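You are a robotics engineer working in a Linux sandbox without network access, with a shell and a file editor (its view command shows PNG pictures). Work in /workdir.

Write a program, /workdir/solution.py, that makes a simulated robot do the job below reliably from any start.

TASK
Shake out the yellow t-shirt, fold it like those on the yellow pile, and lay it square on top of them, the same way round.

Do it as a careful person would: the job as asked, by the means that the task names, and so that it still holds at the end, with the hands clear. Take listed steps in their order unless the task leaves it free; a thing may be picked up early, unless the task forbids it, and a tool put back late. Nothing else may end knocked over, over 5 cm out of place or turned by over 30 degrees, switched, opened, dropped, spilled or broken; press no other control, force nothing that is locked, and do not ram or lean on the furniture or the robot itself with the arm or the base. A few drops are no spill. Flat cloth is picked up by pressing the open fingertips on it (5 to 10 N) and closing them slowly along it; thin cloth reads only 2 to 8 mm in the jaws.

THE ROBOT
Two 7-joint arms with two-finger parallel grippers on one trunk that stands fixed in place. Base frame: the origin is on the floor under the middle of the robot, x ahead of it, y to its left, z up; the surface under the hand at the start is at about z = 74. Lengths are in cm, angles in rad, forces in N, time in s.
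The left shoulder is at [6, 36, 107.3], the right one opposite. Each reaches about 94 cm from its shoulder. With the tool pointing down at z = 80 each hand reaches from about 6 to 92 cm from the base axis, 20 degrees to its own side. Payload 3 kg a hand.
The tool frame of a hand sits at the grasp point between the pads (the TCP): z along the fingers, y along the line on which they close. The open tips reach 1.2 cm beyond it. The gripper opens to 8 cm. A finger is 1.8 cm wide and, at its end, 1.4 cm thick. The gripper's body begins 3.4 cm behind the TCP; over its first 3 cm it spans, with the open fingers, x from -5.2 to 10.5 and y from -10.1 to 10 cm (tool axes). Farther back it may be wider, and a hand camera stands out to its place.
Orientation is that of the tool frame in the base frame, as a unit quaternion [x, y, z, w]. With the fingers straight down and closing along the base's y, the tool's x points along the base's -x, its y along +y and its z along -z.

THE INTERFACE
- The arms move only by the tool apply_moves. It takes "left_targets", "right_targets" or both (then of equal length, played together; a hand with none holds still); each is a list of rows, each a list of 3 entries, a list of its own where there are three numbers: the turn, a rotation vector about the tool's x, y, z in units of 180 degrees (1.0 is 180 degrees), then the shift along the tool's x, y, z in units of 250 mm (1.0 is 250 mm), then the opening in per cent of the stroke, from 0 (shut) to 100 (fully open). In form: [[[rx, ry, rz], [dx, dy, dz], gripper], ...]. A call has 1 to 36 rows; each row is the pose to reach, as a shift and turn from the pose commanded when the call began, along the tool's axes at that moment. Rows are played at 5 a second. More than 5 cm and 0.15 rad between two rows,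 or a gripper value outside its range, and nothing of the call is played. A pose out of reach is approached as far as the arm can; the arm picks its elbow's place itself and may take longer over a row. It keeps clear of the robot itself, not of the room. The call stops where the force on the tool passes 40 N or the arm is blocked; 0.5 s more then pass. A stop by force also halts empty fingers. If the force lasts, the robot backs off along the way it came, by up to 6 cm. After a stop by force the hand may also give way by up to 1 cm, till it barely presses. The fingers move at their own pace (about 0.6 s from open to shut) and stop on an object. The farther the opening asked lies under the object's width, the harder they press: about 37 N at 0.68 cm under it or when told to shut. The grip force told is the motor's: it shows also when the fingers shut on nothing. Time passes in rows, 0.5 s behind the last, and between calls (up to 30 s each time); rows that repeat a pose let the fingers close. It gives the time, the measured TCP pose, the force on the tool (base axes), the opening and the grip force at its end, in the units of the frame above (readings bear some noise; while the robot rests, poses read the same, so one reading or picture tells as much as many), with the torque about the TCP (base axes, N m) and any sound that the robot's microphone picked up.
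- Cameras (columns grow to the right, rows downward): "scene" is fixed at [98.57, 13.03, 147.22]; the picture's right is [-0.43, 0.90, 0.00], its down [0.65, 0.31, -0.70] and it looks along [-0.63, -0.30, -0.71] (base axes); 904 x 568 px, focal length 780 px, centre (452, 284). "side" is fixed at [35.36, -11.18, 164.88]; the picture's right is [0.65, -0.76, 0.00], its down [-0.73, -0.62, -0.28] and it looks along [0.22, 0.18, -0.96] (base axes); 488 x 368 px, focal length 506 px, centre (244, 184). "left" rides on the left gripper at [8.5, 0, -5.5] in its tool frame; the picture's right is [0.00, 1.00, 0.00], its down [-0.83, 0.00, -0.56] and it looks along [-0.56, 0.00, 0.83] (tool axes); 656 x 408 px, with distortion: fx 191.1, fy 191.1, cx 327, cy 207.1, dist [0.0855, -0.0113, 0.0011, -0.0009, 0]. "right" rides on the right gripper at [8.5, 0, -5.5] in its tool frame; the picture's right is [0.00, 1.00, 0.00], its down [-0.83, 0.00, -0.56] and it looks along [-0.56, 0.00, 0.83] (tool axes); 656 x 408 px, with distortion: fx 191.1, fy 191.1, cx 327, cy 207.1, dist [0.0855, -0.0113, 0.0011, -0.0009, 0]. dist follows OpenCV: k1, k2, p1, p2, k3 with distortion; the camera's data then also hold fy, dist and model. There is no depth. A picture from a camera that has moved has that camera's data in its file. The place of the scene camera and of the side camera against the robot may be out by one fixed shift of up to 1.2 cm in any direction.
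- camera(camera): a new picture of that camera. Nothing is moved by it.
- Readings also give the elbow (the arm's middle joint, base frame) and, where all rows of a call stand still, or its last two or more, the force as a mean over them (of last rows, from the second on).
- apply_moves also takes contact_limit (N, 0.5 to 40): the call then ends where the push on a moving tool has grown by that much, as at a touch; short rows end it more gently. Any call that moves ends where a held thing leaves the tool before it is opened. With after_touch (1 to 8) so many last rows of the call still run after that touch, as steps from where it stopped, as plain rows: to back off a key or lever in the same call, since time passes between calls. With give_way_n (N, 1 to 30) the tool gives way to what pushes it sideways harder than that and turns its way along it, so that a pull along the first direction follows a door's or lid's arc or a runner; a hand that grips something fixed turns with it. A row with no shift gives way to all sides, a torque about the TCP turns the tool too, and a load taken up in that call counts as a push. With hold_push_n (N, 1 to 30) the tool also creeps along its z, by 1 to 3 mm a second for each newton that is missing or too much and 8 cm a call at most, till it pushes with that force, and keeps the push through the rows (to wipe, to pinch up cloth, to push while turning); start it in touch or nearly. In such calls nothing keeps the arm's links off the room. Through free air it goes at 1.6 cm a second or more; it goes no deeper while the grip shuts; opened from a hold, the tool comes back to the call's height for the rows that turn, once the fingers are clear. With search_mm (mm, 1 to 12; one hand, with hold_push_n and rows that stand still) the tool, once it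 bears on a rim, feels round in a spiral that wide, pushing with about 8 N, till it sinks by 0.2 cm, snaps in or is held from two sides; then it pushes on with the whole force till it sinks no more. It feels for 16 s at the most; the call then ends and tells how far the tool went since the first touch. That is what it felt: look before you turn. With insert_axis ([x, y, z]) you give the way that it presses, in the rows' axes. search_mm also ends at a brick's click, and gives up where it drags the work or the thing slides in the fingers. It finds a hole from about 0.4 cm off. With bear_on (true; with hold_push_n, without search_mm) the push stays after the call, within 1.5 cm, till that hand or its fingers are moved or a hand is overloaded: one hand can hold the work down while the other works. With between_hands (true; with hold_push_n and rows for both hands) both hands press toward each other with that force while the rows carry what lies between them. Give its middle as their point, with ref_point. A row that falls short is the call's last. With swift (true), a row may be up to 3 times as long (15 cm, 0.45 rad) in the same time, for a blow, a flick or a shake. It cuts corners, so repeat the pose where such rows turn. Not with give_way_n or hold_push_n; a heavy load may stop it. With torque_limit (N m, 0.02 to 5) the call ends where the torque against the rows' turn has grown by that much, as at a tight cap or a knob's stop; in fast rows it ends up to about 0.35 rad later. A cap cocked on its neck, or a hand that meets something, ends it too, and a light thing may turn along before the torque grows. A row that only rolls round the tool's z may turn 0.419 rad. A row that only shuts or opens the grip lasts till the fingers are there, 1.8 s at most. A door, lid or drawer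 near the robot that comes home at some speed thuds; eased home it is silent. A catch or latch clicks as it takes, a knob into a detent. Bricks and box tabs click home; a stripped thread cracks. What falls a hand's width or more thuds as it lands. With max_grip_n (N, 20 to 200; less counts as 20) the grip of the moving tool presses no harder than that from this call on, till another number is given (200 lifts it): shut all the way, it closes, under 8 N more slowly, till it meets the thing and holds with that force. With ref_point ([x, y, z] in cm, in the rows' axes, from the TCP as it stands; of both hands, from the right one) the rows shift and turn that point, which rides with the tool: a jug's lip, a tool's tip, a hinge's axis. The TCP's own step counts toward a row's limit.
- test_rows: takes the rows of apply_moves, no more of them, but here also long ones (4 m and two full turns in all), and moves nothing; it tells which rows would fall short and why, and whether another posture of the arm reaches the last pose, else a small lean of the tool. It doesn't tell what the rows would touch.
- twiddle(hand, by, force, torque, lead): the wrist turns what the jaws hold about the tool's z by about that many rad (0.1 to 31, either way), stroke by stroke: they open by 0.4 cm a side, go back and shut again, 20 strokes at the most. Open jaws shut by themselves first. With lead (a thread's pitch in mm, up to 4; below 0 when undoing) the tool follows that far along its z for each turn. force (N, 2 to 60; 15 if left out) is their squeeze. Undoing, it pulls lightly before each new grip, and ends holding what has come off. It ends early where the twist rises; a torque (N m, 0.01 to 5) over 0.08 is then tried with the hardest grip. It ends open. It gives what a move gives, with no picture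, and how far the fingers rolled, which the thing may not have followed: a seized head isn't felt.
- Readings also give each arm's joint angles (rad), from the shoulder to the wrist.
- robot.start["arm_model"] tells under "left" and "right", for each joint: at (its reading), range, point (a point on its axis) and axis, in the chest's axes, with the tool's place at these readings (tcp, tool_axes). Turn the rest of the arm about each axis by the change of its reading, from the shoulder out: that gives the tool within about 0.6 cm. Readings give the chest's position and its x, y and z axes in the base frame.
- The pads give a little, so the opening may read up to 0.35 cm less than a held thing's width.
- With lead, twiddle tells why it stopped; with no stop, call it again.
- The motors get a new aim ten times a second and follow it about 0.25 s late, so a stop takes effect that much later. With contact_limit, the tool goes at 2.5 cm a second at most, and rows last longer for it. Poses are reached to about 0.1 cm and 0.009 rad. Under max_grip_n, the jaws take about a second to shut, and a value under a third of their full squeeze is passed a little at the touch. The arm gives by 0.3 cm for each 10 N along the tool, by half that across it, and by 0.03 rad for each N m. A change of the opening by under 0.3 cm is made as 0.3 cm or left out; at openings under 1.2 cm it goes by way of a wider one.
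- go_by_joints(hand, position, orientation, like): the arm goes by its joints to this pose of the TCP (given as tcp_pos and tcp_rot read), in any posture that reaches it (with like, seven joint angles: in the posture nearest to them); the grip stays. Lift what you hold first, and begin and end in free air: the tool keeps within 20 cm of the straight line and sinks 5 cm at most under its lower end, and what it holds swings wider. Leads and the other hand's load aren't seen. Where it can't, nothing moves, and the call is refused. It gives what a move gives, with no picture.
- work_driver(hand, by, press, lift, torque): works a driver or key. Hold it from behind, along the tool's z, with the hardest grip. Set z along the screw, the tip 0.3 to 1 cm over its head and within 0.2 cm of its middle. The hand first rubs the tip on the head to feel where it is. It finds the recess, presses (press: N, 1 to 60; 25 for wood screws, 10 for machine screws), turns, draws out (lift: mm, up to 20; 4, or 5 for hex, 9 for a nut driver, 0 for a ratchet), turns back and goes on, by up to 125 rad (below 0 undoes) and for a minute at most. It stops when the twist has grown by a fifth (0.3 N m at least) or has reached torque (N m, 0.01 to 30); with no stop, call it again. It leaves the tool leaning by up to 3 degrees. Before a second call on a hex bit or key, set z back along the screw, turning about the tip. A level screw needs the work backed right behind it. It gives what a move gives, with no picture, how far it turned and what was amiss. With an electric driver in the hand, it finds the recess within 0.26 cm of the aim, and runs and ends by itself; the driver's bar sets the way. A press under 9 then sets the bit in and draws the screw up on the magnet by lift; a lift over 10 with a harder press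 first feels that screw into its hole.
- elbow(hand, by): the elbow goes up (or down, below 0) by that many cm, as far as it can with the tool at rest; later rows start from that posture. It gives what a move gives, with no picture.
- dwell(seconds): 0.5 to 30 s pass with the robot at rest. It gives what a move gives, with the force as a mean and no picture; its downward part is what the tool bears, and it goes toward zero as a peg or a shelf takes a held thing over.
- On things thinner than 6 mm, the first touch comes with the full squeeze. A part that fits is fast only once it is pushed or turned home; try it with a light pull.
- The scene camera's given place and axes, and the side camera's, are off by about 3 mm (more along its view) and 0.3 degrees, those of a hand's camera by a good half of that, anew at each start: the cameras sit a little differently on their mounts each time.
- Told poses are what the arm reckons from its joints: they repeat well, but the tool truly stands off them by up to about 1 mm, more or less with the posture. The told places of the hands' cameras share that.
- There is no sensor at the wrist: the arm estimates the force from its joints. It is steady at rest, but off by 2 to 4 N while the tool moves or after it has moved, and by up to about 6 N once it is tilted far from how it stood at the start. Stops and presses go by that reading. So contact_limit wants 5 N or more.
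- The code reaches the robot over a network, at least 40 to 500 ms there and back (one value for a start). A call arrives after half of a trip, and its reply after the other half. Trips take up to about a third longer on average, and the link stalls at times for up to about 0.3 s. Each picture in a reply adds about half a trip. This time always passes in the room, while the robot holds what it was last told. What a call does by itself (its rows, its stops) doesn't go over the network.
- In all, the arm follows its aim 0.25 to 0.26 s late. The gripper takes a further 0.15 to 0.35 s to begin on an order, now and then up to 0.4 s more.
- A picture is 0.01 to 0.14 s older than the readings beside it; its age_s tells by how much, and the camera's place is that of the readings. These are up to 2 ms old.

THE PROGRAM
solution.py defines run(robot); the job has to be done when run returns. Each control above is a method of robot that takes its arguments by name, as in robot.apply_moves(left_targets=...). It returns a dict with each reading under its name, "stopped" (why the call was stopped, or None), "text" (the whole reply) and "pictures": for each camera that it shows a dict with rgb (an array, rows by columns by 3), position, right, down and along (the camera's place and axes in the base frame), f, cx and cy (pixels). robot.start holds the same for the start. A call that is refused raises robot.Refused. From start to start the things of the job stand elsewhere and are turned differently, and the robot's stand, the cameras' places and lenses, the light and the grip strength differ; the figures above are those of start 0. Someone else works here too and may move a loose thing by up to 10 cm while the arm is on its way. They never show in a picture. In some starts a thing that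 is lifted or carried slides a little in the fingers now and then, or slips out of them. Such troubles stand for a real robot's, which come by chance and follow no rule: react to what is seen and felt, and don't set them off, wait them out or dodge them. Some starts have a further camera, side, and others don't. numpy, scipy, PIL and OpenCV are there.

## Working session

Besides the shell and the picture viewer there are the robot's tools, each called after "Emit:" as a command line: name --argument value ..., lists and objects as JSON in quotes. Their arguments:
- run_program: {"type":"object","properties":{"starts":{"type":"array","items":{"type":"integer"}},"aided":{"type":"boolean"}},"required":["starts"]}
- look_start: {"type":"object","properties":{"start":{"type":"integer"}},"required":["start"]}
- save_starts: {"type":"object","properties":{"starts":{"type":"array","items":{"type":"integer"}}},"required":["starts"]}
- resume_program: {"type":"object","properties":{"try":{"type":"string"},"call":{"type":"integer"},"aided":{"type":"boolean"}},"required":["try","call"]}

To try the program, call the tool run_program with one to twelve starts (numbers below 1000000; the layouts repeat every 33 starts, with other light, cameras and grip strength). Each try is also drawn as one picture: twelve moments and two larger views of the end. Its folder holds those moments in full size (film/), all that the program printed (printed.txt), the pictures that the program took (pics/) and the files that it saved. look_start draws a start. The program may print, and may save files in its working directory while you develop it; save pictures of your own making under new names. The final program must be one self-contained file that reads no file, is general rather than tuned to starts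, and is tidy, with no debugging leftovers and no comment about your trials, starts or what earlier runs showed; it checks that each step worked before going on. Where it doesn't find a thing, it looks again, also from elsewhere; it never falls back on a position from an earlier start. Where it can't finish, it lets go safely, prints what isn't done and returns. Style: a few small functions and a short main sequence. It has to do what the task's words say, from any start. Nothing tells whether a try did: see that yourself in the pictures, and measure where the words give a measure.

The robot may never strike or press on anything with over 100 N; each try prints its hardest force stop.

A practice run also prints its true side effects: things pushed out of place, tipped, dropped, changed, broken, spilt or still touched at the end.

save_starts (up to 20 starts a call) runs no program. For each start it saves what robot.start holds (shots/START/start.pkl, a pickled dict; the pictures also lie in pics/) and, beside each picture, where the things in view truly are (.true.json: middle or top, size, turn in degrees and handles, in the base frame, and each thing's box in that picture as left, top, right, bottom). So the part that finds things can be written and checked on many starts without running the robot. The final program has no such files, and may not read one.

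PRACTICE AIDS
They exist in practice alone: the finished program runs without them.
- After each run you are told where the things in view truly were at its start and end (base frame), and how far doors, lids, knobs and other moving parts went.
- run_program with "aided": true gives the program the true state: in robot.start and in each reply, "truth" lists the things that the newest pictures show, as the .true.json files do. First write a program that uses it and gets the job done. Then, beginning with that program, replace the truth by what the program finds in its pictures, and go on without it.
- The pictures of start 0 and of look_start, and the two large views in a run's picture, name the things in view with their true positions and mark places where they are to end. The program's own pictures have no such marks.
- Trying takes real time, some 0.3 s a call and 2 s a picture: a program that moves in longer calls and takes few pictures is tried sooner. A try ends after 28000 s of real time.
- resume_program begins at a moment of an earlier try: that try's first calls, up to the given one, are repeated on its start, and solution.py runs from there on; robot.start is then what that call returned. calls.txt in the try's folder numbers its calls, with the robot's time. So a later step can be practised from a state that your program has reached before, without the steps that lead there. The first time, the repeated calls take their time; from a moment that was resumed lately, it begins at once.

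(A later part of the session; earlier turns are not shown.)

```bash
cd /workdir; cat dev/p_job.py
```

```text
# ---------------------------------------------------------------- the table and the pile

class Box(Frame):
    """A rectangle, as a frame at the middle of one end."""

    def __init__(self, middle, angle, width, length):
        super().__init__(middle - length / 2 * heading(angle), angle)
        self.middle, self.width, self.length = np.array(middle, float), width, length

    def moved(self, middle, angle):
        return Box(middle, angle, self.width, self.length)

    def outside(self, points):
        """How far the points lie beyond the sides and beyond the ends."""
        return abs(self.local(points) - [0, self.length / 2]) - [self.width / 2, self.length / 2]

    def filled_by(self, mask):
        return mask.sum() * CELL ** 2 / (self.width * self.length)


def box_round(mask, toward):
    """The smallest box round the mask, with its frame at the end that lies in the given direction."""
    points = places(mask)
    corners = cv2.boxPoints(cv2.minAreaRect(points.astype(np.float32)))
    axes = Frame((0, 0), angle_of(min(corners - np.roll(corners, 1, 0), key=lambda side: unit(side) @ toward)))
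    low, high = np.percentile(axes.local(points), [0.3, 99.7], axis=0) + [[-0.15], [0.15]]
    return Box(axes.at((low + high) / 2), axes.angle, *(high - low))


def print_on(view, mask):
    """The places of the print, which is darker and greener than the cloth around it."""
    red, green, blue = np.moveaxis(cv2.GaussianBlur(view, (0, 0), 0.8) + 1, -1, 0)
    darker = red < 0.95 * cv2.medianBlur(view[..., 0].astype(np.uint8), 31)
    greener = (green / red > np.percentile((green / red)[mask], 20) + 0.04) & (blue < 0.85 * green)
    return places(darker & greener & ndimage.binary_erosion(mask, iterations=8))


def watch_pose(xy, height=42):
    return to(xy, TABLE + height, 0.0, (-0.2, 0), 100)


def find_both(arms):
    """A top view and the masks of the shirt and of its pile, which is the squarer of the two."""
    for x, y in ((46, -3), (62, -3), (54, -20), (54, 15)):
        pictures = arms.look_from({h: watch_pose((x, y + 25 * SIDE[h]), 44) for h in HANDS})
        views = [top_view(picture, TABLE + 2) for picture in pictures]
        view = np.where((GRID[..., Y:] > y) & views[0].any(-1, keepdims=True), *views)
        found = blobs(yellow(view) & (GRID[..., X] < 100) & (abs(GRID[..., Y]) < 70), 200)
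        fills = [box_round(blob, heading(0)).filled_by(blob) for blob in found]
        if len(found) > 1 and max(fills) > 0.87:
            pile = found.pop(int(np.argmax(fills)))
            return top_view(pictures[0], TABLE), found[0], pile
    raise Setback("the shirt and its pile are not both in view")


def near_edge(view, shirt):
    """How near the robot the table under the shirt begins."""
    tint = view / (view.sum(-1, keepdims=True) + 1)
    ring = ndimage.binary_dilation(shirt, iterations=24) & ~ndimage.binary_dilation(shirt, iterations=12)
    table = np.linalg.norm(tint - np.median(tint[ring], axis=0), axis=-1) < 0.04
    return places((table | shirt)[:, ring.any(0)].mean(1, keepdims=True) > 0.6)[0, X]


def out_of_reach(pile):
    """How far to the left the pile has to go for the left hand to get beyond its far end."""
    x, y = pile.at((-4.3, -1.5)) - SHOULDER["left"][:2]
    return 0.9 * max(-y - np.sqrt(max(REACH ** 2 - x ** 2, 0)), 0)


class Site:
    """Where the pile stands and where there is room to work on its left."""

    def __init__(self, arms):
        view, shirt, pile = find_both(arms)
        self.arms, self.pile, self.edge = arms, box_round(pile, heading(0)), near_edge(view, shirt)
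        self.near = max(self.edge + 3, 38)
        self.slid = False
        self.measure_pile()
        self.plan_room()
        log("site", _r(self.pile.middle), round(self.pile.angle, 3), _r([self.pile.width, self.pile.length, self.height, self.edge, self.near, self.y, self.strip_y, out_of_reach(self.pile)]))  #DEV

    def plan_room(self):
        """Notes the pile's own place, and how far to the left the shirt is spread and is folded."""
        self.home = self.pile.middle
        self.y = np.clip(8, self.home[Y] + 41, self.home[Y] + 50)
        self.strip_y = max(self.y, self.home[Y] + out_of_reach(self.pile) + 39.5)

    def pile_picture(self, sideways=0.0):
        return self.arms.look_from({"right": watch_pose(self.pile.middle + [2, sideways], 36)})[0]

    def pile_in(self, view):
        found = blobs(yellow(view) & (abs(GRID - self.pile.middle) < 26).all(-1), 200)
        if not found:
            raise Setback("the pile is not in view")
        return min(found, key=lambda blob: np.linalg.norm(places(blob).mean(0) - self.pile.middle))

    def measure_pile(self):
        """Finds the pile's height from two views, and its collar's end from the print in a third."""
        *pair, above = [self.pile_picture(sideways) for sideways in (12, -12, 0)]
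        inside = places(ndimage.binary_erosion(self.pile_in(top_view(above, TABLE + 3)), iterations=12))

        def likeness(height):
            points = np.c_[inside, np.full(len(inside), TABLE + height)]
            return np.corrcoef([ndimage.map_coordinates(p["rgb"][..., 0].astype(float), project(p, points)[::-1], order=1)
                                for p in pair])[0, 1]

        self.height = max(np.arange(1, 14, 0.2), key=likeness)
        view = top_view(above, TABLE + self.height)
        mask = self.pile_in(view)
        marks = print_on(view, mask)
        log("measure", round(self.height, 1), round(likeness(self.height), 2), len(marks))  #DEV
        if likeness(self.height) < 0.5 or len(marks) < 20:
            raise Setback("the pile could not be measured")
        self.pile = box_round(mask, places(mask).mean(0) - marks.mean(0))

    def view_pile(self, load=0.0):
        """A top view of the pile, with a load of that thickness on it, and its mask."""
        view = top_view(self.pile_picture(), TABLE + self.height + load)
        return view, self.pile_in(view)

    def find_pile(self):
        """Finds the pile anew. Gives the mask of the cloth that lies against it or hangs out over it."""
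        mask = self.view_pile()[1]
        box = box_round(mask, -self.pile.down)
        log("pile", _r(box.middle), round(box.angle, 3), _r([box.width, box.length]), round(box.filled_by(mask), 2))  #DEV
        if max(abs(box.width - self.pile.width), abs(box.length - self.pile.length)) < 4:
            self.pile = self.pile.moved(box.middle, box.angle)
            if not self.slid:
                self.plan_room()
        return mask & (self.pile.outside(GRID).max(-1) > 4)

    def cloth_in(self, view):
        x, y = np.moveaxis(GRID, -1, 0)
        room = (x > self.edge + 1.5) & (y > self.pile.middle[Y] + 13) & (y < self.home[Y] + 86)
        found = blobs(yellow(view) & room, 100)
        if not found:
            raise Setback("the shirt is not in view")
        return found[0]

    def survey(self, height=0.3, y=None):
        """Both hands' top views of the work place and the shirt's mask in them."""
        for ahead in (14, 28, 2):
            middle = np.array([self.near + ahead, self.y if y is None else y])
            pictures = self.arms.look_from({h: watch_pose(middle + [0, 18 * SIDE[h]]) for h in HANDS})
            views = [top_view(picture, TABLE + height) for picture in pictures]
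            with contextlib.suppress(Setback):
                mask = self.cloth_in(views[0]) & self.cloth_in(views[1])
                if mask.any():
                    return views, mask
        raise Setback("the shirt is not in view")

    def aside(self, hand):
        return to((42, 48 * SIDE[hand] + SIDE[hand] * max(SIDE[hand] * self.y, 0) / 2), TABLE + 38, 0.0, (0, 0))


def slide_pile(arms, site, shift):
    """Pushes the pile sideways with the open fingertips low on its side, in short rising strokes, and finds it anew."""
    pile, low, site.slid = site.pile, TABLE + 2.0, True
    way = np.sign(shift @ pile.sideways) * pile.sideways
    touch = pile.middle - (pile.width / 2 + 1.1) * way
    arms.move({"right": [to(touch - 3 * way, TABLE + 16, wrap(angle_of(way) - np.pi), 0.35 * way, 100)]}, speed=50)
    arms.move({"right": [to(z=low + 2), to(z=low + 0.7), to(z=low), to(touch - 1.5 * way)]})
    for end in np.linspace(touch, touch + shift, 1 + int(np.ceil(abs(shift @ way) / 4)))[1:]:
        arms.play(arms.path({"right": [to(end, low + 0.5), to()]}, 1.6, 0.14), contact_limit=15)
        reached = arms.pose["right"][:2]
        site.pile = pile.moved(pile.middle + reached - touch, pile.angle)
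        arms.move({"right": [to(reached - 1.5 * way), to(z=low)]}, speed=8)
    arms.move({"right": [to(reached - 4 * way), to(z=TABLE + 16)]})
    site.find_pile()


def put_pile_back(arms, site):
    """Slides the pile back to its own place, if it was slid from there."""
    if not site.slid:
        return
    site.find_pile()
    for _ in range(4):
        x, y = site.home - site.pile.middle
        if abs(y) < 1.5:
            site.slid = False
            return
        slide_pile(arms, site, np.array([np.clip(x, -abs(y) / 4, abs(y) / 4), y]))
    raise Setback("the pile would not slide back")


# ---------------------------------------------------------------- shaking out

class Pair:
    """Both hands as they hold a line of the cloth between them."""

    def __init__(self, arms, width=None, tilt=0.0):
        line = (arms.pose["left"] - arms.pose["right"])[:2]
        self.arms, self.tilt, self.width = arms, tilt, width or np.linalg.norm(line)
        self.angle, self.middle = angle_of(line), arms.pose["right"][:2] + line / 2
        self.yaw = {h: arms.pose[h][YAW] - self.angle for h in HANDS}

    def at(self, xy, height, skew=0.0, angle=np.pi / 2):
        """The way points with their middle there, the left hand higher by the skew."""
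        half, line = np.sqrt(self.width ** 2 - skew ** 2) / 2, heading(angle)
        return {h: to(xy + SIDE[h] * half * line, TABLE + height + SIDE[h] * skew / 2, self.yaw[h] + angle,
                      -SIDE[h] * self.tilt * line) for h in HANDS}

    def go(self, *stations, speed=24):
        self.arms.move({h: [station[h] for station in stations] for h in HANDS}, speed)

    def shake_out(self, xy, height, skew=0.0):
        """Lifts the cloth clear, draws it just taut and shakes it."""
        station = self.at(xy, height, skew)
        self.go({h: to(z=TABLE + 12) for h in HANDS}, station, station, station)
        tension = (self.arms.reply["right_contact_force"][Y] - self.arms.reply["left_contact_force"][Y]) / 2
        self.width += np.clip((TENSION - tension) / 3, -4, 1)
        log("tension", round(tension, 1), round(self.width, 1))  #DEV
        self.go(*[self.at(xy, height + rise, skew) for rise in SHAKE], speed=65)


def trail(arms, site):
    """Shakes the shirt from the left hand and draws it out to the left along the table. Gives the mask."""
    start, along = np.array([site.near + 13, site.home[Y] + 21]), np.array([0, 1])
    arms.move({"right": [site.aside("right")], "left": [to(z=TABLE + 20), to(start + 8 * along, TABLE + 62, 0.0, (0, 0))]})
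    arms.move({"left": [to(z=TABLE + 62 + rise) for rise in SHAKE]}, speed=65)
    arms.move({"left": [to(start + y * along, TABLE + up, lean=(0, 0)) for y, up in ((0, 63), (8, 57), (38, 41), (55, 28))]})
    return site.cloth_in(top_view(arms.look_from({"right": watch_pose(start + [-4, 4], 34)})[0], TABLE + 0.5))


def lay_diagonal(arms, site, length):
    """Hangs the shirt between its two tips and lays it down; the left hand keeps its hold. Gives the mask."""
    pair, x = Pair(arms, min(length, 54)), np.clip(site.edge + 8, 39, 55)
    far, near = (min(x + 41, 90), site.y), (x, site.y)
    pair.go({"left": to(), "right": to(z=TABLE + 12)}, pair.at(far, 42), pair.at(far, 42), pair.at(far, 34), pair.at(near, 3))
    let_go(arms, ["right"])
    return site.cloth_in(top_view(arms.look_from({"right": watch_pose((x + 14, site.y - 10))})[0]))


def shoulder_spot(arms, mask):
    """The shirt's frame, and where to take the shoulder above the hem corner in the left hand, if that lies open."""
    frame, fits = fit_shirt(mask, range(0, 360, 4))
    held = frame.local(arms.pose["left"][:2])
    side = np.sign(held[0])
    show_fit(frame, fits, held)  #DEV
    if np.linalg.norm(held - [16 * side, 43]) < 9 and min(fits["shoulder", side], fits["collar", side]) > 0.6:
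        return frame, spot_on(mask, frame, (10.75 * side, 2.6))
    return frame, None


def likely_hem_corner(points, middle_y):
    """Of a shirt laid down by two tips: the tip that hung lowest if that is on the left, else the right one."""
    spot, axis = tip_toward(points, heading(0))
    return (spot, axis) if spot[Y] > middle_y - 3 else tip_toward(points, unit([-0.4, -1]))


def lay_flat(pair, site, skew=0.0):
    """Shakes the shirt out and lays it toward the robot, which turns it over."""
    far = (min(site.near + 48, 90), site.y)
    pair.shake_out((site.near + 25, site.y), 50, skew)
    pair.go(*[pair.at(far, 46, skew)] * 3, pair.at(far, 40, skew), pair.at((site.near, site.y), 2.5))
    let_go(pair.arms, HANDS)


def spread(arms, site):
    """Works the heap open from tip to tip, until the shirt lies flat with its collar to the right."""
    spot, axis = tip_toward(places(site.survey(0.5)[1]), unit([-0.6, 1]), 2.5)
    for _ in range(8):
        arms.straighten()
        pinch(arms, plan_pinch(arms, {"left": spot}, across(axis)))
        mask = trail(arms, site)
        spot, axis = tip_toward(places(mask), heading(-np.pi / 2))
        length = 27.3 + 0.75 * np.linalg.norm(spot - arms.pose["left"][:2])
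        log("tail", _r(spot), _r(axis), "length", _r(length))  #DEV
        if length > 53:
            pinch(arms, plan_pinch(arms, {"right": spot}, across(axis)))
            mask = lay_diagonal(arms, site, length)
            frame, shoulder = shoulder_spot(arms, mask)
            if shoulder is not None:
                pinch(arms, plan_pinch(arms, {"right": shoulder}, frame.sideways, turn=wrap(np.pi / 2 - frame.angle)))
                return lay_flat(Pair(arms, 43.6), site, skew=4)
            spot, axis = likely_hem_corner(places(mask), site.y)
            log("next tip", _r(spot))  #DEV
        if mask[to_cell((site.edge + 2, 0))[X]].sum() * CELL > 15:
            raise Setback("the shirt hangs over the table's edge")
        let_go(arms, ["left"], rise=14)
        arms.move({"right": [site.aside("right")]}, speed=50)
    raise Setback("the shirt did not come open")


# ---------------------------------------------------------------- folding

def ends_of_line(mask, frame, sideways):
    """Where the line along the shirt, that far from its middle, enters and leaves the cloth."""
    line = np.array([(sideways, down) for down in np.arange(-6, 54, 0.1)])
    inside = line[sample(edge_distance(mask), frame.at(line)) < 0]
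    if len(inside) < 320:
        raise Setback("the shirt does not lie open")
    return inside[0], inside[-1]


def lay_folded(pair, site):
    """Lays the hanging shirt toward the robot and back over itself, which folds both sides under."""
    fold, width = max(site.edge + 2.5, 43), FOLD_SPAN
    far = (fold + 29, site.strip_y)
    pair.shake_out((fold + 20, site.strip_y), 46)
    arc = [(-0.62, 0.68), (-0.28, 0.86), (0.14, 0.88), (0.45, 0.62), (0.72, 0.33), (0.975, 0.13)]
    arc = [pair.at((fold + ahead * width, site.strip_y), up * width) for ahead, up in arc]
    pair.go(*[pair.at(far, 41)] * 3, pair.at(far, 37), arc[0])
    pair.go(*arc[1:], speed=15)
    let_go(pair.arms, HANDS, width=35)


def fold_sides(arms, site):
    """Turns the shirt over until it lies smooth and face up, then folds its sides under."""
    was_face_down = False
    for _ in range(6):
        views, mask = site.survey()
        frame, fits = fit_shirt(mask, range(72, 112, 4))
        show_fit(frame, fits, *[len(print_on(view, mask)) for view in views])  #DEV
        if fits["sleeve", -1] < 0.6:
            raise Setback("the shirt's far sleeve does not lie open")
        top, bottom = ends_of_line(mask, frame, -FOLD_LINE)
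        face_up = was_face_down or sum(len(print_on(view, mask)) for view in views) > 5
        smooth = min(fits[part, -1] for part in ("shoulder", "side")) > 0.6 and bottom[1] - top[1] > 44
        log("line", _r(top), _r(bottom), face_up, smooth)  #DEV
        spots = {"right": frame.at(top + [0, 1.4]), "left": frame.at(bottom - [0, 1.4])}
        arms.straighten()
        pinch(arms, plan_pinch(arms, spots, frame.sideways))
        pair = Pair(arms, np.linalg.norm(spots["left"] - spots["right"]) + 0.5)
        if face_up and smooth:
            return lay_folded(pair, site)
        lay_flat(pair, site)
        was_face_down = not face_up
    raise Setback("the shirt did not lie smooth")


def check_strip(site):
    """The box of the shirt with its sides folded under and the place of its print in it, if it is neat."""
    views, mask = site.survey(0.8, (site.y + site.strip_y) / 2)
    strip = box_round(mask, heading(-np.pi / 2))
    marks = strip.local(print_on(views[1], mask))
    log("strip", _r(strip.neck), round(strip.angle, 2), _r([strip.width, strip.length]), round(strip.filled_by(mask), 3), len(marks), _r(marks.mean(0)) if len(marks) else "")  #DEV
    square = -1.7 < strip.width - site.pile.width < 0.8 and strip.length > 45 and strip.filled_by(mask) > 0.92
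    if not square or len(marks) < 30 or not -2.8 < marks[:, 0].mean() < 0.8:
        raise Setback("the sides are not folded neatly")
    return strip, marks.mean(0)


# ---------------------------------------------------------------- stacking

def bring_in_reach(arms, site, strip):
    """Slides the pile toward the strip, as far as both hands need to lay the shirt on it."""
    arms.move({"left": [site.aside("left")]}, speed=50)
    if site.find_pile().sum() * CELL ** 2 > 60:
        raise Setback("the shirt lies against the pile")
    for _ in range(3):
        need = min(out_of_reach(site.pile), strip.neck[Y] - site.pile.middle[Y] - site.pile.width / 2 - 4.5)
        if need < 0.8:
            return
        slide_pile(arms, site, np.array([0, need]))


def lift_middle(arms, strip):
    """Takes the strip across its middle, with the sides under it, and lifts it so that it hangs folded in half."""
    tilt, line, poses = 0.38, -strip.sideways, {}
    for hand in HANDS:
        spot = strip.middle + 0.3 * strip.down + SIDE[hand] * 5.3 * line
        lean = -SIDE[hand] * tilt * line
        poses[hand] = np.r_[np.r_[spot, TABLE] - TIP * finger_axis(lean), angle_of(line) - np.pi * (hand == "left"), lean, 0]
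    arms.straighten()
    pinch(arms, poses, width=75, height=1.2, push=8)
    log("middle pinch", *[arms.opening(h) for h in HANDS])  #DEV
    pair = Pair(arms, tilt=tilt)
    pair.width -= SLACK
    pair.go(*[pair.at(pair.middle - back * strip.down, up, angle=pair.angle) for back, up in ((5, 12), (14, 25), (14, 28))])
    return Pair(arms, pair.width, tilt)


def lay_on_pile(pair, pile, height):
    """Carries the hanging shirt beyond the pile's far end and lays it down, collar first."""
    def station(down, up):
        return pair.at(pile.at((0, down)), height + up, angle=pair.angle + turn)

    def in_reach(goals):
        poses = eased({h: np.nan_to_num(goal) for h, goal in goals.items()}, pair.arms.pose)
        return all(overreach(h, pose) < 0.3 for h, pose in poses.items())

    turn = wrap(pile.angle - np.pi / 2 - pair.angle)
    first = next((down for down in np.arange(-4, 0, 0.5) if in_reach(station(down, 25))), 0)
    log("run-up", first)  #DEV
    way = pile.at((0, first)) - pair.middle
    pair.go(*[pair.at(pair.middle + s * way, height + 28, angle=pair.angle + s * turn) for s in np.linspace(0, 1, 7)[1:]])
    pair.go(*[station(first, 26)] * 3)
    landing = station(first, 23), station(first + 8, 17)
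    pair.width += SLACK
    pair.go(*landing, station(pile.length - 1.3, 3.7), speed=15)
    let_go(pair.arms, HANDS, width=50)


def bulge(points):
    """How far the points, given about their middle, stick out beyond the run of the two sides or of the fold."""
    def beyond_edge(along, out):
        return out.max() - np.median([out[abs(along - at) < 0.5].max(initial=0) for at in range(-8, 9)])

    sideways, down = points.T
    return max(beyond_edge(down, sideways), beyond_edge(down, -sideways), beyond_edge(sideways, down))


def check_stack(site, print_place):
    """Checks that the shirt has the pile's size, that nothing sticks out and that the print lies where it should."""
    view, mask = site.view_pile(1.5)
    pile, points, marks = site.pile, places(mask), print_on(view, mask)
    local = pile.local(points) - [0, pile.length / 2]
    log("stack", _r(local.min(0) + [pile.width / 2, pile.length / 2]), _r(local.max(0) - [pile.width / 2, pile.length / 2]), _r(np.ptp(local, axis=0)), "bulge", _r(bulge(local)), len(marks), _r(pile.local(marks).mean(0) - print_place) if len(marks) else "")  #DEV
    site.arms.picture("scene")  #DEV
    fits = (pile.outside(points) < [2.3, 2.8]).all() and np.ptp(local[:, 0]) < pile.width + 2.9 and bulge(local) < 1.5
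    if not fits or len(marks) < 30 or abs(pile.local(marks).mean(0) - print_place).max() > 2:
        raise Setback("the shirt does not lie square on the pile")


def stack(arms, site):
    """Folds the strip in half onto the pile."""
    strip, print_place = check_strip(site)
    bring_in_reach(arms, site, strip)
    if site.slid:
        strip, print_place = check_strip(site)
    lay_on_pile(lift_middle(arms, strip), site.pile, site.height)
    arms.move({"left": [site.aside("left")]}, speed=50)
    check_stack(site, print_place)


# ---------------------------------------------------------------- clearing up

def hands_clear(arms, site):
    """Draws what is still held out on the work place and takes the hands aside."""
    keeper = next((h for h in HANDS if h in arms.holding and arms.opening(h) > 0.05), None)
    let_go(arms, [h for h in HANDS if h != keeper], rise=3)
    for hand in sorted(HANDS, key=lambda h: h == keeper):
        away = unit((arms.pose[hand] - arms.pose[OTHER[hand]])[:2])
        if hand == keeper:
            tail, end = (site.near + 13, site.strip_y + 8), (site.near + 26, site.strip_y - 14)
            arms.move({hand: [to(z=TABLE + 45), to(tail, TABLE + 58, 0.0, (0, 0)), to(z=TABLE + 40), to(end, TABLE + 8, lean=(0, 0))]})
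            let_go(arms, [hand])
        arms.move({hand: [to(arms.pose[hand][:2] + 6 * away, max(arms.pose[hand][Z], TABLE + 20)), site.aside(hand)]}, speed=50)


def free_shirt(arms, site):
    """Takes the shirt back to the work place if it lies on the pile or against it."""
    for down in (5, 11, 17):
        beside = ndimage.distance_transform_edt(site.find_pile())
        if beside.max() * CELL > 2:
            spot = GRID[np.unravel_index(beside.argmax(), MAP_SHAPE)]
        else:
            spot = site.pile.at((0, down))
            with contextlib.suppress(Setback):
                return site.survey()
            hands_clear(arms, site)
        with contextlib.suppress(Setback):
            pinch(arms, plan_pinch(arms, {"right": spot}, heading(np.pi / 2), TABLE + site.height + 2))
            arms.move({"right": [to(z=TABLE + 20)]})
        hands_clear(arms, site)
    raise Setback("the shirt could not be taken off the pile")


def start_over(arms, site):
    """Brings shirt and pile back to how they were at first."""
    hands_clear(arms, site)
    free_shirt(arms, site)
    if site.slid:
        hands_clear(arms, site)
        put_pile_back(arms, site)


def do_job(arms):
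    """Tries until the shirt lies folded on the pile; gives the site and what is still amiss."""
    site = trouble = None
    for _ in range(ATTEMPTS):
        try:
            if site:
                start_over(arms, site)
            site = site or Site(arms)
            spread(arms, site)
            fold_sides(arms, site)
            stack(arms, site)
            return site, None
        except (Setback, arms.robot.Refused) as setback:
            trouble = setback
            log("SETBACK", setback)  #DEV
        if arms.reply["t"] > PATIENCE:
            break
    return site, trouble


def run(robot):
    arms = Arms(robot)
    site, trouble = do_job(arms)
    if trouble:
        print(f"The shirt is not folded and stacked: {trouble}.")
    for step in (hands_clear, put_pile_back, hands_clear) if site else ():
        try:
            step(arms, site)
        except (Setback, robot.Refused) as setback:
            print(f"Clearing up is not finished: {setback}.")
    if site: site.view_pile(); arms.picture("scene"); log("END", trouble)  #DEV
```

```bash
cd /workdir; cat dev/p_core.py dev/p_fit.py dev/p_log.py; cat dev/mk.sh
```

```text
import contextlib
import itertools

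import cv2
import numpy as np
from scipy import ndimage, optimize
from scipy.spatial.transform import Rotation as Rot

# Lengths are in cm and angles in rad, in the base frame.
HANDS = ("left", "right")
SIDE = {"left": 1.0, "right": -1.0}
OTHER = {"left": "right", "right": "left"}
SHOULDER = {hand: np.array([6.0, 36.0 * SIDE[hand], 107.3]) for hand in HANDS}
UPPER_ARM, FOREARM, WRIST_OFFSET, TOOL_LENGTH = 32.7, 39.3, 8.8, 20.7
WRIST_RANGE = (25.0, 70.5)          # usable distances of the wrist from the shoulder
REACH = 92.5                        # of the TCP from the shoulder, with the hand stretched out
TIP = 1.2                           # the fingertips end this far beyond the TCP
BODY_CORNERS = np.array([(-5.2, 0, -3.4), (10.5, 0, -3.4)] + [(x, y, -3.4) for x in (-3, 3) for y in (-10, 10)])
TABLE = 74.0
FINGERS_DOWN = Rot.from_quat([0, 1, 0, 0])
X, Y, Z, YAW, LEAN, GRIP = 0, 1, 2, 3, slice(4, 6), 6    # a hand's pose is one such vector
SHAKE = (11, 11, -1, -1, 11, 11, -1, 0)
TENSION = 4.0                       # N between the hands that draws the cloth just taut
FOLD_LINE, FOLD_SPAN = 10.1, 19.5   # the first side folds under this far from the shirt's middle, the second this far from it
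SLACK = 1.6                         # the hands carry the folded shirt this much closer together than they took it
ATTEMPTS, PATIENCE = 12, 500        # no new attempt is begun after so many, or after so many seconds


class Setback(Exception):
    """A step did not work; the shirt has to be looked at anew."""


def unit(v):
    v = np.asarray(v, float)
    return v / max(np.linalg.norm(v), 1e-9)


def heading(angle):
    return np.array([np.cos(angle), np.sin(angle)])


def angle_of(v):
    return float(np.arctan2(v[1], v[0]))


def across(v):
    return np.array([-v[1], v[0]])


def wrap(angle):
    return (angle + np.pi) % (2 * np.pi) - np.pi


# ---------------------------------------------------------------- the arms

def rotation(pose):
    """Fingers down, turned by the yaw, then swung toward the horizontal lean vector."""
    lean_x, lean_y = pose[LEAN]
    return Rot.from_rotvec([lean_y, -lean_x, 0]) * Rot.from_euler("z", pose[YAW]) * FINGERS_DOWN


def finger_axis(lean):
    tilt = np.hypot(*lean)
    return np.array([*(np.sinc(tilt / np.pi) * np.asarray(lean)), -np.cos(tilt)])


def wrist_place(hand, pose):
    axis = finger_axis(pose[LEAN])
    flange = pose[:3] - TOOL_LENGTH * axis
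    back = SHOULDER[hand] - flange
    return flange + WRIST_OFFSET * unit(back - (back @ axis) * axis)


def overreach(hand, pose):
    """How far the wrist would be beyond (+) or short of (-) its range."""
    distance = np.linalg.norm(wrist_place(hand, pose) - SHOULDER[hand])
    return distance - np.clip(distance, *WRIST_RANGE)


def arm_balls(hand, pose):
    """Centres and radii of balls that cover the arm, with its elbow up."""
    shoulder, wrist = SHOULDER[hand], wrist_place(hand, pose)
    span = min(np.linalg.norm(wrist - shoulder), UPPER_ARM + FOREARM - 0.1)
    out = unit(wrist - shoulder)
    along = (span ** 2 + UPPER_ARM ** 2 - FOREARM ** 2) / (2 * span)
    elbow = shoulder + along * out + np.sqrt(max(UPPER_ARM ** 2 - along ** 2, 0)) * unit([0, 0, 1] - out[2] * out)
    tool = [(0, 0, -1, 2), (0, -7, -7, 4), (0, 7, -7, 4), (0, 0, -7, 4.5), (8.5, 0, -5.5, 3),
            (0, 0, -13, 6.5), (0, 0, -20, 6), (0, 0, -25, 5)]
    tool = np.array(tool, float)
    centres = np.vstack([pose[:3] + rotation(pose).apply(tool[:, :3]), np.linspace(wrist, elbow, 6)])
    return centres, np.r_[tool[:, 3], np.full(6, 9.0)]


def gaps_between(left, right):
    return np.linalg.norm(left[0][:, None] - right[0][None], axis=2) - left[1][:, None] - right[1][None]


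def clearance(poses):
    return gaps_between(*(arm_balls(hand, poses[hand]) for hand in HANDS)).min()


def headroom(pose):
    """The height of the gripper body's lowest corner over the table."""
    return pose[Z] + rotation(pose).apply(BODY_CORNERS)[:, Z].min() - TABLE


def eased(goals, others):
    """The goals, leant as little as it takes to reach them, clear of the table and of the other arm."""
    def leant(change):
        return {h: goals[h] + np.r_[0, 0, 0, 0, d, 0] for h, d in zip(goals, change.reshape(-1, 2))}

    def strains(change):
        poses = leant(change)
        gaps = gaps_between(*(arm_balls(h, poses.get(h, others[h])) for h in HANDS))
        return np.r_[1.5 * change, np.linalg.norm(np.minimum(gaps - 4, 0)), [2 * overreach(h, p) for h, p in poses.items()],
                     [3 * min(headroom(p) - 1, 0) for p in poses.values()]]

    none = np.zeros(2 * len(goals))
    return leant(optimize.least_squares(strains, none, max_nfev=25, xtol=0.01).x) if strains(none).any() else goals


def yaw_room(hand, xy, yaw):
    """How far the last joint is from its stops."""
    turned = SIDE[hand] * (yaw - angle_of(xy - SHOULDER[hand][:2]))
    return min(turned + 3.6, 2.05 - turned)


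def to(xy=None, z=None, yaw=None, lean=None, grip=None):
    """A way point; what is left out stays as it was."""
    parts = [(xy, 2), (z, 1), (yaw, 1), (lean, 2), (grip, 1)]
    return np.concatenate([np.full(n, np.nan) if v is None else np.reshape(v, n) for v, n in parts]).astype(float)


class Arms:
    """Moves both hands through way points and keeps track of what they were told and hold."""

    def __init__(self, robot):
        self.robot, self.reply = robot, robot.start
        self.pose = {hand: np.r_[np.zeros(6), 100 * self.opening(hand) / 8].clip(0, 100) for hand in HANDS}
        self.holding = set()
        for hand in HANDS:  #DEV
            if self.reply[hand + "_finger_force"] > 10: self.holding.add(hand); self.pose[hand][GRIP] = 0  #DEV
        for hand in HANDS:
            self.pose[hand][YAW] = -0.8 * SIDE[hand] + angle_of(self.place(hand) - SHOULDER[hand])
            self.read_pose(hand)

    def place(self, hand):
        return np.array(self.reply[hand + "_tcp_pos"], float)

    def opening(self, hand):
        return self.reply[hand + "_opening"]

    def read_pose(self, hand):
        pose, turn = self.pose[hand], Rot.from_quat(self.reply[hand + "_tcp_rot"])
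        axis = turn.apply([0, 0, 1.0])
        pose[:3], pose[LEAN] = self.place(hand), unit(axis[:2]) * np.arccos(np.clip(-axis[2], -1, 1))
        pose[YAW] -= (rotation(pose).inv() * turn).as_rotvec()[2]

    def path(self, ways, step, turn, exact=False):
        """Rows for all hands through their way points, each within the step and the turn."""
        rows, now = [], {hand: self.pose[hand] for hand in ways}
        last = dict(now)
        for i in range(max(map(len, ways.values()))):
            goal = {hand: np.where(np.isnan(way[i]), now[hand], way[i]) if i < len(way) else now[hand]
                    for hand, way in ways.items()}
            size = lambda a, b: max(max(np.linalg.norm((a[h] - b[h])[:3]) / step,
                                        (rotation(a[h]).inv() * rotation(b[h])).magnitude() / turn) for h in ways)
            count = int(np.ceil(max(size(now, goal), *[abs((goal[h] - now[h])[YAW]) / turn for h in ways], 1) - 1e-6))
            for k in range(1, count + 1):
                row = {h: now[h] + (goal[h] - now[h]) * k / count for h in ways}
                row = row if exact else eased(row, self.pose)
                parts = int(np.ceil(max(size(last, row) / 1.02, 1)))
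                rows += [{h: last[h] + (row[h] - last[h]) * j / parts for h in ways} for j in range(1, parts + 1)]
                last = row
            now = goal
        return rows

    def play(self, rows, **options):
        targets = {}
        for hand in rows[0]:
            back = rotation(self.pose[hand]).inv()
            targets[hand + "_targets"] = [[((back * rotation(row[hand])).as_rotvec() / np.pi).tolist(),
                                           (back.apply((row[hand] - self.pose[hand])[:3]) / 25).tolist(),
                                           float(np.clip(row[hand][GRIP], 0, 100))] for row in rows]
        self.reply = self.robot.apply_moves(**targets, **options)
        for hand in rows[0]:
            self.pose[hand] = rows[-1][hand].copy()
            if self.reply["stopped"] or "hold_push_n" in options or self.miss(hand, rows[-1]) > 1.5:
                self.read_pose(hand)
        log_move(self, rows, options)  #DEV
        return self.reply["stopped"]

    def least_gap(self, rows):
        return min(clearance({**self.pose, **row}) for row in rows)

    def miss(self, hand, row):
        return np.linalg.norm(self.place(hand) - row[hand][:3])

    def move(self, ways, speed=24.0, exact=False):
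        """Plays the way points at that many cm a second, leaning where needed unless exact, and checks that all went well."""
        options = {"swift": True} if speed > 24 else {}
        rows = self.path(ways, speed / 5, 0.42 if speed > 24 else 0.14, exact)
        if not exact and self.least_gap(rows) < min(1.0, clearance(self.pose) - 0.5):
            raise Setback("the arms would come too close")
        for first in range(0, len(rows), 36):
            stopped = self.play(rows[first:first + 36], **options)
            if stopped:
                raise Setback(stopped)
        for hand in ways:
            if self.miss(hand, rows[-1]) > 3:
                raise Setback(f"the {hand} hand fell short")
        for hand in self.holding:
            if self.opening(hand) < 0.05:
                raise Setback(f"the {hand} hand holds nothing")

    def straighten(self):
        """Brings an arm whose shoulder has wound up back to its first posture, with the hand where it is."""
        for hand in HANDS:
            if abs(np.take(self.reply[hand + "_joint angles"], [0, 2])).max() > 0.9:
                with contextlib.suppress(self.robot.Refused):
                    self.reply = self.robot.go_by_joints(hand=hand, position=self.reply[hand + "_tcp_pos"],
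                                                         orientation=self.reply[hand + "_tcp_rot"],
                                                         like=self.robot.start[hand + "_joint angles"])
                    self.read_pose(hand)
                    _N[0] += 1; log("straighten", hand, self.reply["t"], self.reply[hand + "_joint angles"])  #DEV

    def look_from(self, poses):
        """The pictures that the hands' cameras take once they have come to rest at these poses."""
        self.move({hand: [pose, pose] for hand, pose in poses.items()}, speed=50)
        return [self.picture(hand) for hand in poses]

    def picture(self, camera):
        reply = self.robot.camera(camera=camera)
        log_look(self, camera, reply)  #DEV
        return reply["pictures"][camera]


def grip_options(hand, xy, jaws, z, turn):
    """Costs and poses of the pinches at xy with both tips level, after which the wrist can turn by that much."""
    options = []
    for off in np.radians([0, 20, -20, 40, -40, 65, -65, 90]):
        for yaw in wrap(angle_of(jaws) - np.pi / 2 + off) + np.pi * np.arange(-2, 3):
            if min(yaw_room(hand, xy, yaw), yaw_room(hand, xy, yaw + turn) - 0.3) < 0.15:
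                continue
            for tilt in (0, -0.15, 0.15, -0.3, 0.3, -0.45, -0.6):
                lean = tilt * heading(yaw)
                pose = np.r_[np.r_[xy, z] - TIP * finger_axis(lean), yaw, lean, 0]
                if overreach(hand, pose) == 0:
                    options.append((2 * abs(off) + 1.5 * abs(tilt) + 0.05 * abs(yaw), pose))
    return sorted(options, key=lambda option: option[0])


def plan_pinch(arms, spots, jaws, z=TABLE, turn=0.0):
    """The best poses for pinches at these spots, with the jaws closing about along that direction."""
    jaws = jaws if isinstance(jaws, dict) else dict.fromkeys(spots, jaws)
    options = [grip_options(h, spots[h], jaws[h], z, turn) if h in spots else [(0, arms.pose[h])] for h in HANDS]
    lefts, rights = ([(cost, pose, arm_balls(h, pose)) for cost, pose in some] for h, some in zip(HANDS, options))
    best, poses = np.inf, None
    for left, right in itertools.product(lefts, rights):
        if left[0] + right[0] < best:
            gap = gaps_between(left[2], right[2]).min()
            cost = left[0] + right[0] + 0.3 * max(8 - gap, 0)
            if gap > 2 and cost < best:
                best, poses = cost, {"left": left[1], "right": right[1]}
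    if poses is None:
        raise Setback("the cloth is out of reach")
    return {h: poses[h] for h in spots}


def pinch(arms, poses, width=55, height=0.8, push=7):
    """Presses the open fingertips on the cloth and shuts them slowly."""
    above = {h: pose + [0, 0, 9, 0, 0, 0, width] for h, pose in poses.items()}
    way = {h: [pose] for h, pose in above.items()}
    if arms.least_gap(arms.path(way, 10, 0.42)) < 2:
        way = {h: [pose + [0, 15 * SIDE[h], 6, 0, 0, 0, 0], pose] for h, pose in above.items()}
    arms.move(way, speed=50 if not arms.holding & set(poses) else 24)
    arms.move({h: [pose + [0, 0, height + up, 0, 0, 0, width] for up in (1.5, 0)] for h, pose in poses.items()}, exact=True)
    grips = [width] * 6 + list(np.linspace(width, 0, 6)[1:])
    stopped = arms.play([{h: np.r_[arms.pose[h][:GRIP], g] for h in poses} for g in grips], hold_push_n=push)
    if stopped:
        arms.play([{h: np.r_[arms.pose[h][:GRIP], 0] for h in poses}])
    arms.holding |= set(poses)


def let_go(arms, hands, rise=8, width=45):
    arms.holding -= set(hands)
    arms.move({h: [to(grip=width), to(z=arms.pose[h][Z] + rise)] for h in hands})


# ---------------------------------------------------------------- seeing

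CELL = 0.25                         # the table is mapped in cells of this size
MAP_ORIGIN, MAP_SHAPE = np.array([10.0, -80.0]), (460, 720)


def to_cell(xy):
    return np.round((np.asarray(xy) - MAP_ORIGIN) / CELL).astype(int)


def places(mask):
    return np.argwhere(mask) * CELL + MAP_ORIGIN


GRID = places(np.ones(MAP_SHAPE, bool)).reshape(*MAP_SHAPE, 2)


def project(picture, points):
    """Pixel columns and rows of points; far outside the picture for those out of view."""
    rays = points - picture["position"]
    depth = np.maximum(rays @ picture["along"], 1e-3)
    x, y = rays @ picture["right"] / depth, rays @ picture["down"] / depth
    r2 = x * x + y * y
    k1, k2, p1, p2, k3 = picture.get("dist", np.zeros(5))
    gain = 1 + k1 * r2 + k2 * r2 ** 2 + k3 * r2 ** 3
    x, y = x * gain + 2 * p1 * x * y + p2 * (r2 + 2 * x * x), y * gain + p1 * (r2 + 2 * y * y) + 2 * p2 * x * y
    u, v = picture["f"] * x + picture["cx"], picture.get("fy", picture["f"]) * y + picture["cy"]
    return np.where(r2 < 4, u, -99).astype(np.float32), np.where(r2 < 4, v, -99).astype(np.float32)


def top_view(picture, z=TABLE + 0.3):
    """The picture as a map of the level plane at that height; black where nothing is seen."""
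    u, v = project(picture, np.dstack([GRID, np.full(MAP_SHAPE, z)]))
    return cv2.remap(picture["rgb"], u, v, cv2.INTER_LINEAR).astype(np.float32)


def yellow(view):
    red, green, blue = np.moveaxis(view, -1, 0)
    return (red - blue > 0.3 * (red + blue) + 4) & (green > 0.55 * red) & (green < 0.95 * red)


def blobs(mask, least):
    """The connected parts of the mask with at least that area, holes filled, the largest first."""
    labels, count = ndimage.label(ndimage.binary_opening(mask, iterations=1))
    areas = np.bincount(labels.ravel())[1:] * CELL ** 2
    return [ndimage.binary_fill_holes(labels == i + 1) for i in np.argsort(-areas) if areas[i] >= least]


def tip_toward(points, direction, inset=2.0):
    """A spot just inside the cloth's farthest tip in that direction, and the way the tip points."""
    end = points[np.argmax(points @ direction)]
    near = points[np.linalg.norm(points - end, axis=1) < 4.5]
    axis = unit(end - near.mean(0))
    return end - inset * axis, axis


# ---------------------------------------------------------------- the shirt's cut

# Half the outline of the flat shirt, as (sideways, down) from the back of the neck.
CUT = np.array([(0, 0), (5.7, -1), (15.2, 3.2), (27.3, 10.3), (21.7, 19.7), (17.7, 18.5), (17.6, 46.5), (0, 46.5)])
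PARTS = ("collar", "shoulder", "sleeve", "cuff", "armpit", "side", "hem")


def outline():
    """Points along the whole outline, their outward normals, and the part and side of each."""
    points, normals, names = [], [], []
    for side in (1, -1):
        for part, a, b in zip(PARTS, CUT, CUT[1:]):
            count = int(np.linalg.norm(b - a) * 1.5)
            points += list((a + (b - a) * (np.arange(count)[:, None] + 0.5) / count) * [side, 1])
            normals += [-across(unit(b - a)) * [side, 1]] * count
            names += [(part, side)] * count
    return np.array(points), np.array(normals), names


OUTLINE, NORMALS, NAMES = outline()


class Frame:
    """Where a garment lies: the back of its neck and the direction from there to its hem."""

    def __init__(self, neck, angle):
        self.neck, self.angle = np.array(neck, float), float(angle)
        self.down = heading(angle)
        self.sideways = across(self.down)

    def at(self, points):
        return self.neck + np.asarray(points, float) @ [self.sideways, self.down]

    def local(self, points):
        return (points - self.neck) @ np.transpose([self.sideways, self.down])


def sample(field, points):
    return ndimage.map_coordinates(field, ((points - MAP_ORIGIN) / CELL).T, order=1, mode="nearest")


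def edge_distance(mask):
    """Distance to the mask's edge, negative inside."""
    return CELL * np.where(mask, 0.5 - ndimage.distance_transform_edt(mask), ndimage.distance_transform_edt(~mask) - 0.5)


def fit_shirt(mask, angles):
    """The frame in which most of the flat outline lies on the mask's edge, and the share of each part that does."""
    coarse, reach = cv2.GaussianBlur(mask[::2, ::2].astype(np.float32), (0, 0), 0.8), 64
    inner = OUTLINE - [0, 22]
    best = (-np.inf, None)
    for angle in np.radians(angles):
        frame, kernel = Frame((0, 0), angle), np.zeros((2 * reach + 1,) * 2, np.float32)
        for sign in (1, -1):
            np.add.at(kernel, tuple(np.round(frame.at(inner + 0.9 * sign * NORMALS) / (2 * CELL)).astype(int).T + reach), -sign)
        score = cv2.filter2D(coarse, -1, kernel, borderType=cv2.BORDER_CONSTANT)
        cell = np.unravel_index(score.argmax(), score.shape)
        if score[cell] > best[0]:
            best = score[cell], np.r_[MAP_ORIGIN + 2 * CELL * np.array(cell) - 22 * frame.down, angle]
    distance = edge_distance(mask)
    frame = settle(distance, Frame(best[1][:2], best[1][2]), OUTLINE)
    on_edge = (sample(distance, frame.at(OUTLINE - 1.3 * NORMALS)) < 0) & (sample(distance, frame.at(OUTLINE + 1.3 * NORMALS)) > 0)
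    return frame, {name: np.mean([hit for hit, n in zip(on_edge, NAMES) if n == name]) for name in set(NAMES)}


def settle(distance, frame, points):
    """The nearby frame that puts these points of the outline on the cloth's edge."""
    middle = points.mean(0)
    placed = lambda p: Frame(p[:2] - Frame((0, 0), p[2]).at(middle), p[2])
    return placed(optimize.least_squares(lambda p: sample(distance, placed(p).at(points)), np.r_[frame.at(middle), frame.angle],
                                         loss="arctan", f_scale=0.8, x_scale=[1, 1, 0.05]).x)


def spot_on(mask, frame, point):
    """Where that point of the cut lies, going by the edges around it."""
    near = OUTLINE[np.linalg.norm(OUTLINE - point, axis=1) < 17]
    return settle(edge_distance(mask), frame, near).at(point)
import time, pickle  #DEV
_T0 = time.time(); _LOG = open("log.txt", "w"); _N = [0]; _TRUTH = [None]; _ROBOT = [None]  #DEV
def log(*a):  #DEV
    print(*a, file=_LOG, flush=True)  #DEV
def _r(v): return np.round(np.asarray(v, float), 1).tolist()  #DEV
def log_move(arms, rows, options):  #DEV
    _N[0] += 1; r = arms.reply  #DEV
    log(f"[{_N[0]}] t={r['t']:.1f} w={time.time()-_T0:.0f} n={len(rows)} g{arms.least_gap(rows):.0f}", *options, *[f"{h[0]}:{_r(r[h+'_tcp_pos'])} y{arms.pose[h][3]:.2f} L{arms.pose[h][4]:.2f},{arms.pose[h][5]:.2f} F{_r(r[h+'_contact_force'])} o{r[h+'_opening']} q{_r(r[h+'_joint angles'])[0:7:2]}" + (f" MISS {arms.miss(h, rows[-1]):.1f}" if arms.miss(h, rows[-1]) > 1.5 else "") for h in rows[0]], "STOP " + r["stopped"][:90] if r["stopped"] else "")  #DEV
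    if not r["stopped"] and "hold_push_n" not in options and any(arms.miss(h, rows[-1]) > 1.5 for h in rows[0]): log(r["text"][-500:])  #DEV
def log_look(arms, camera, reply):  #DEV
    _N[0] += 1; s = ""  #DEV
    for t in reply.get("truth") or []:  #DEV
        if t["name"] == "yellow t-shirt":  #DEV
            _TRUTH[0] = t; s = f"own {t['own_corners']} neck {t['neck']} open {t['lies_open']} top {t['top_z']}" + str({k: v for k, v in t.items() if k not in ('own_corners', 'neck', 'lies_open', 'top_z', 'name', 'centre', 'corners', 'box')})  #DEV
    s += " PILE" + str([(t["centre"][:2], t["yaw"]) for t in reply.get("truth") or [] if t["name"].startswith("folded")]) if reply.get("truth") else ""  #DEV
    p = reply["pictures"][camera]  #DEV
    cv2.imwrite(f"c{_N[0]:03d}_{camera}.png", p["rgb"][..., ::-1])  #DEV
    import json; json.dump({**{k: np.asarray(v).tolist() for k, v in p.items() if k != "rgb"}, "truth": _TRUTH[0] if s.startswith("own") else None}, open(f"c{_N[0]:03d}_{camera}.json", "w"))  #DEV
    log(f"[{_N[0]}] look {camera}", s)  #DEV
def show_fit(frame, parts, *more):  #DEV
    log("fit", _r(frame.neck), round(np.degrees(wrap(frame.angle)), 1), {p[:4]: (round(float(parts[p, 1]), 1), round(float(parts[p, -1]), 1)) for p in PARTS}, *map(_r, more))  #DEV
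cd /workdir; cat dev/p_core.py dev/p_fit.py dev/p_log.py dev/p_job.py "$@" > solution.py; python3 -m py_compile solution.py; date
```

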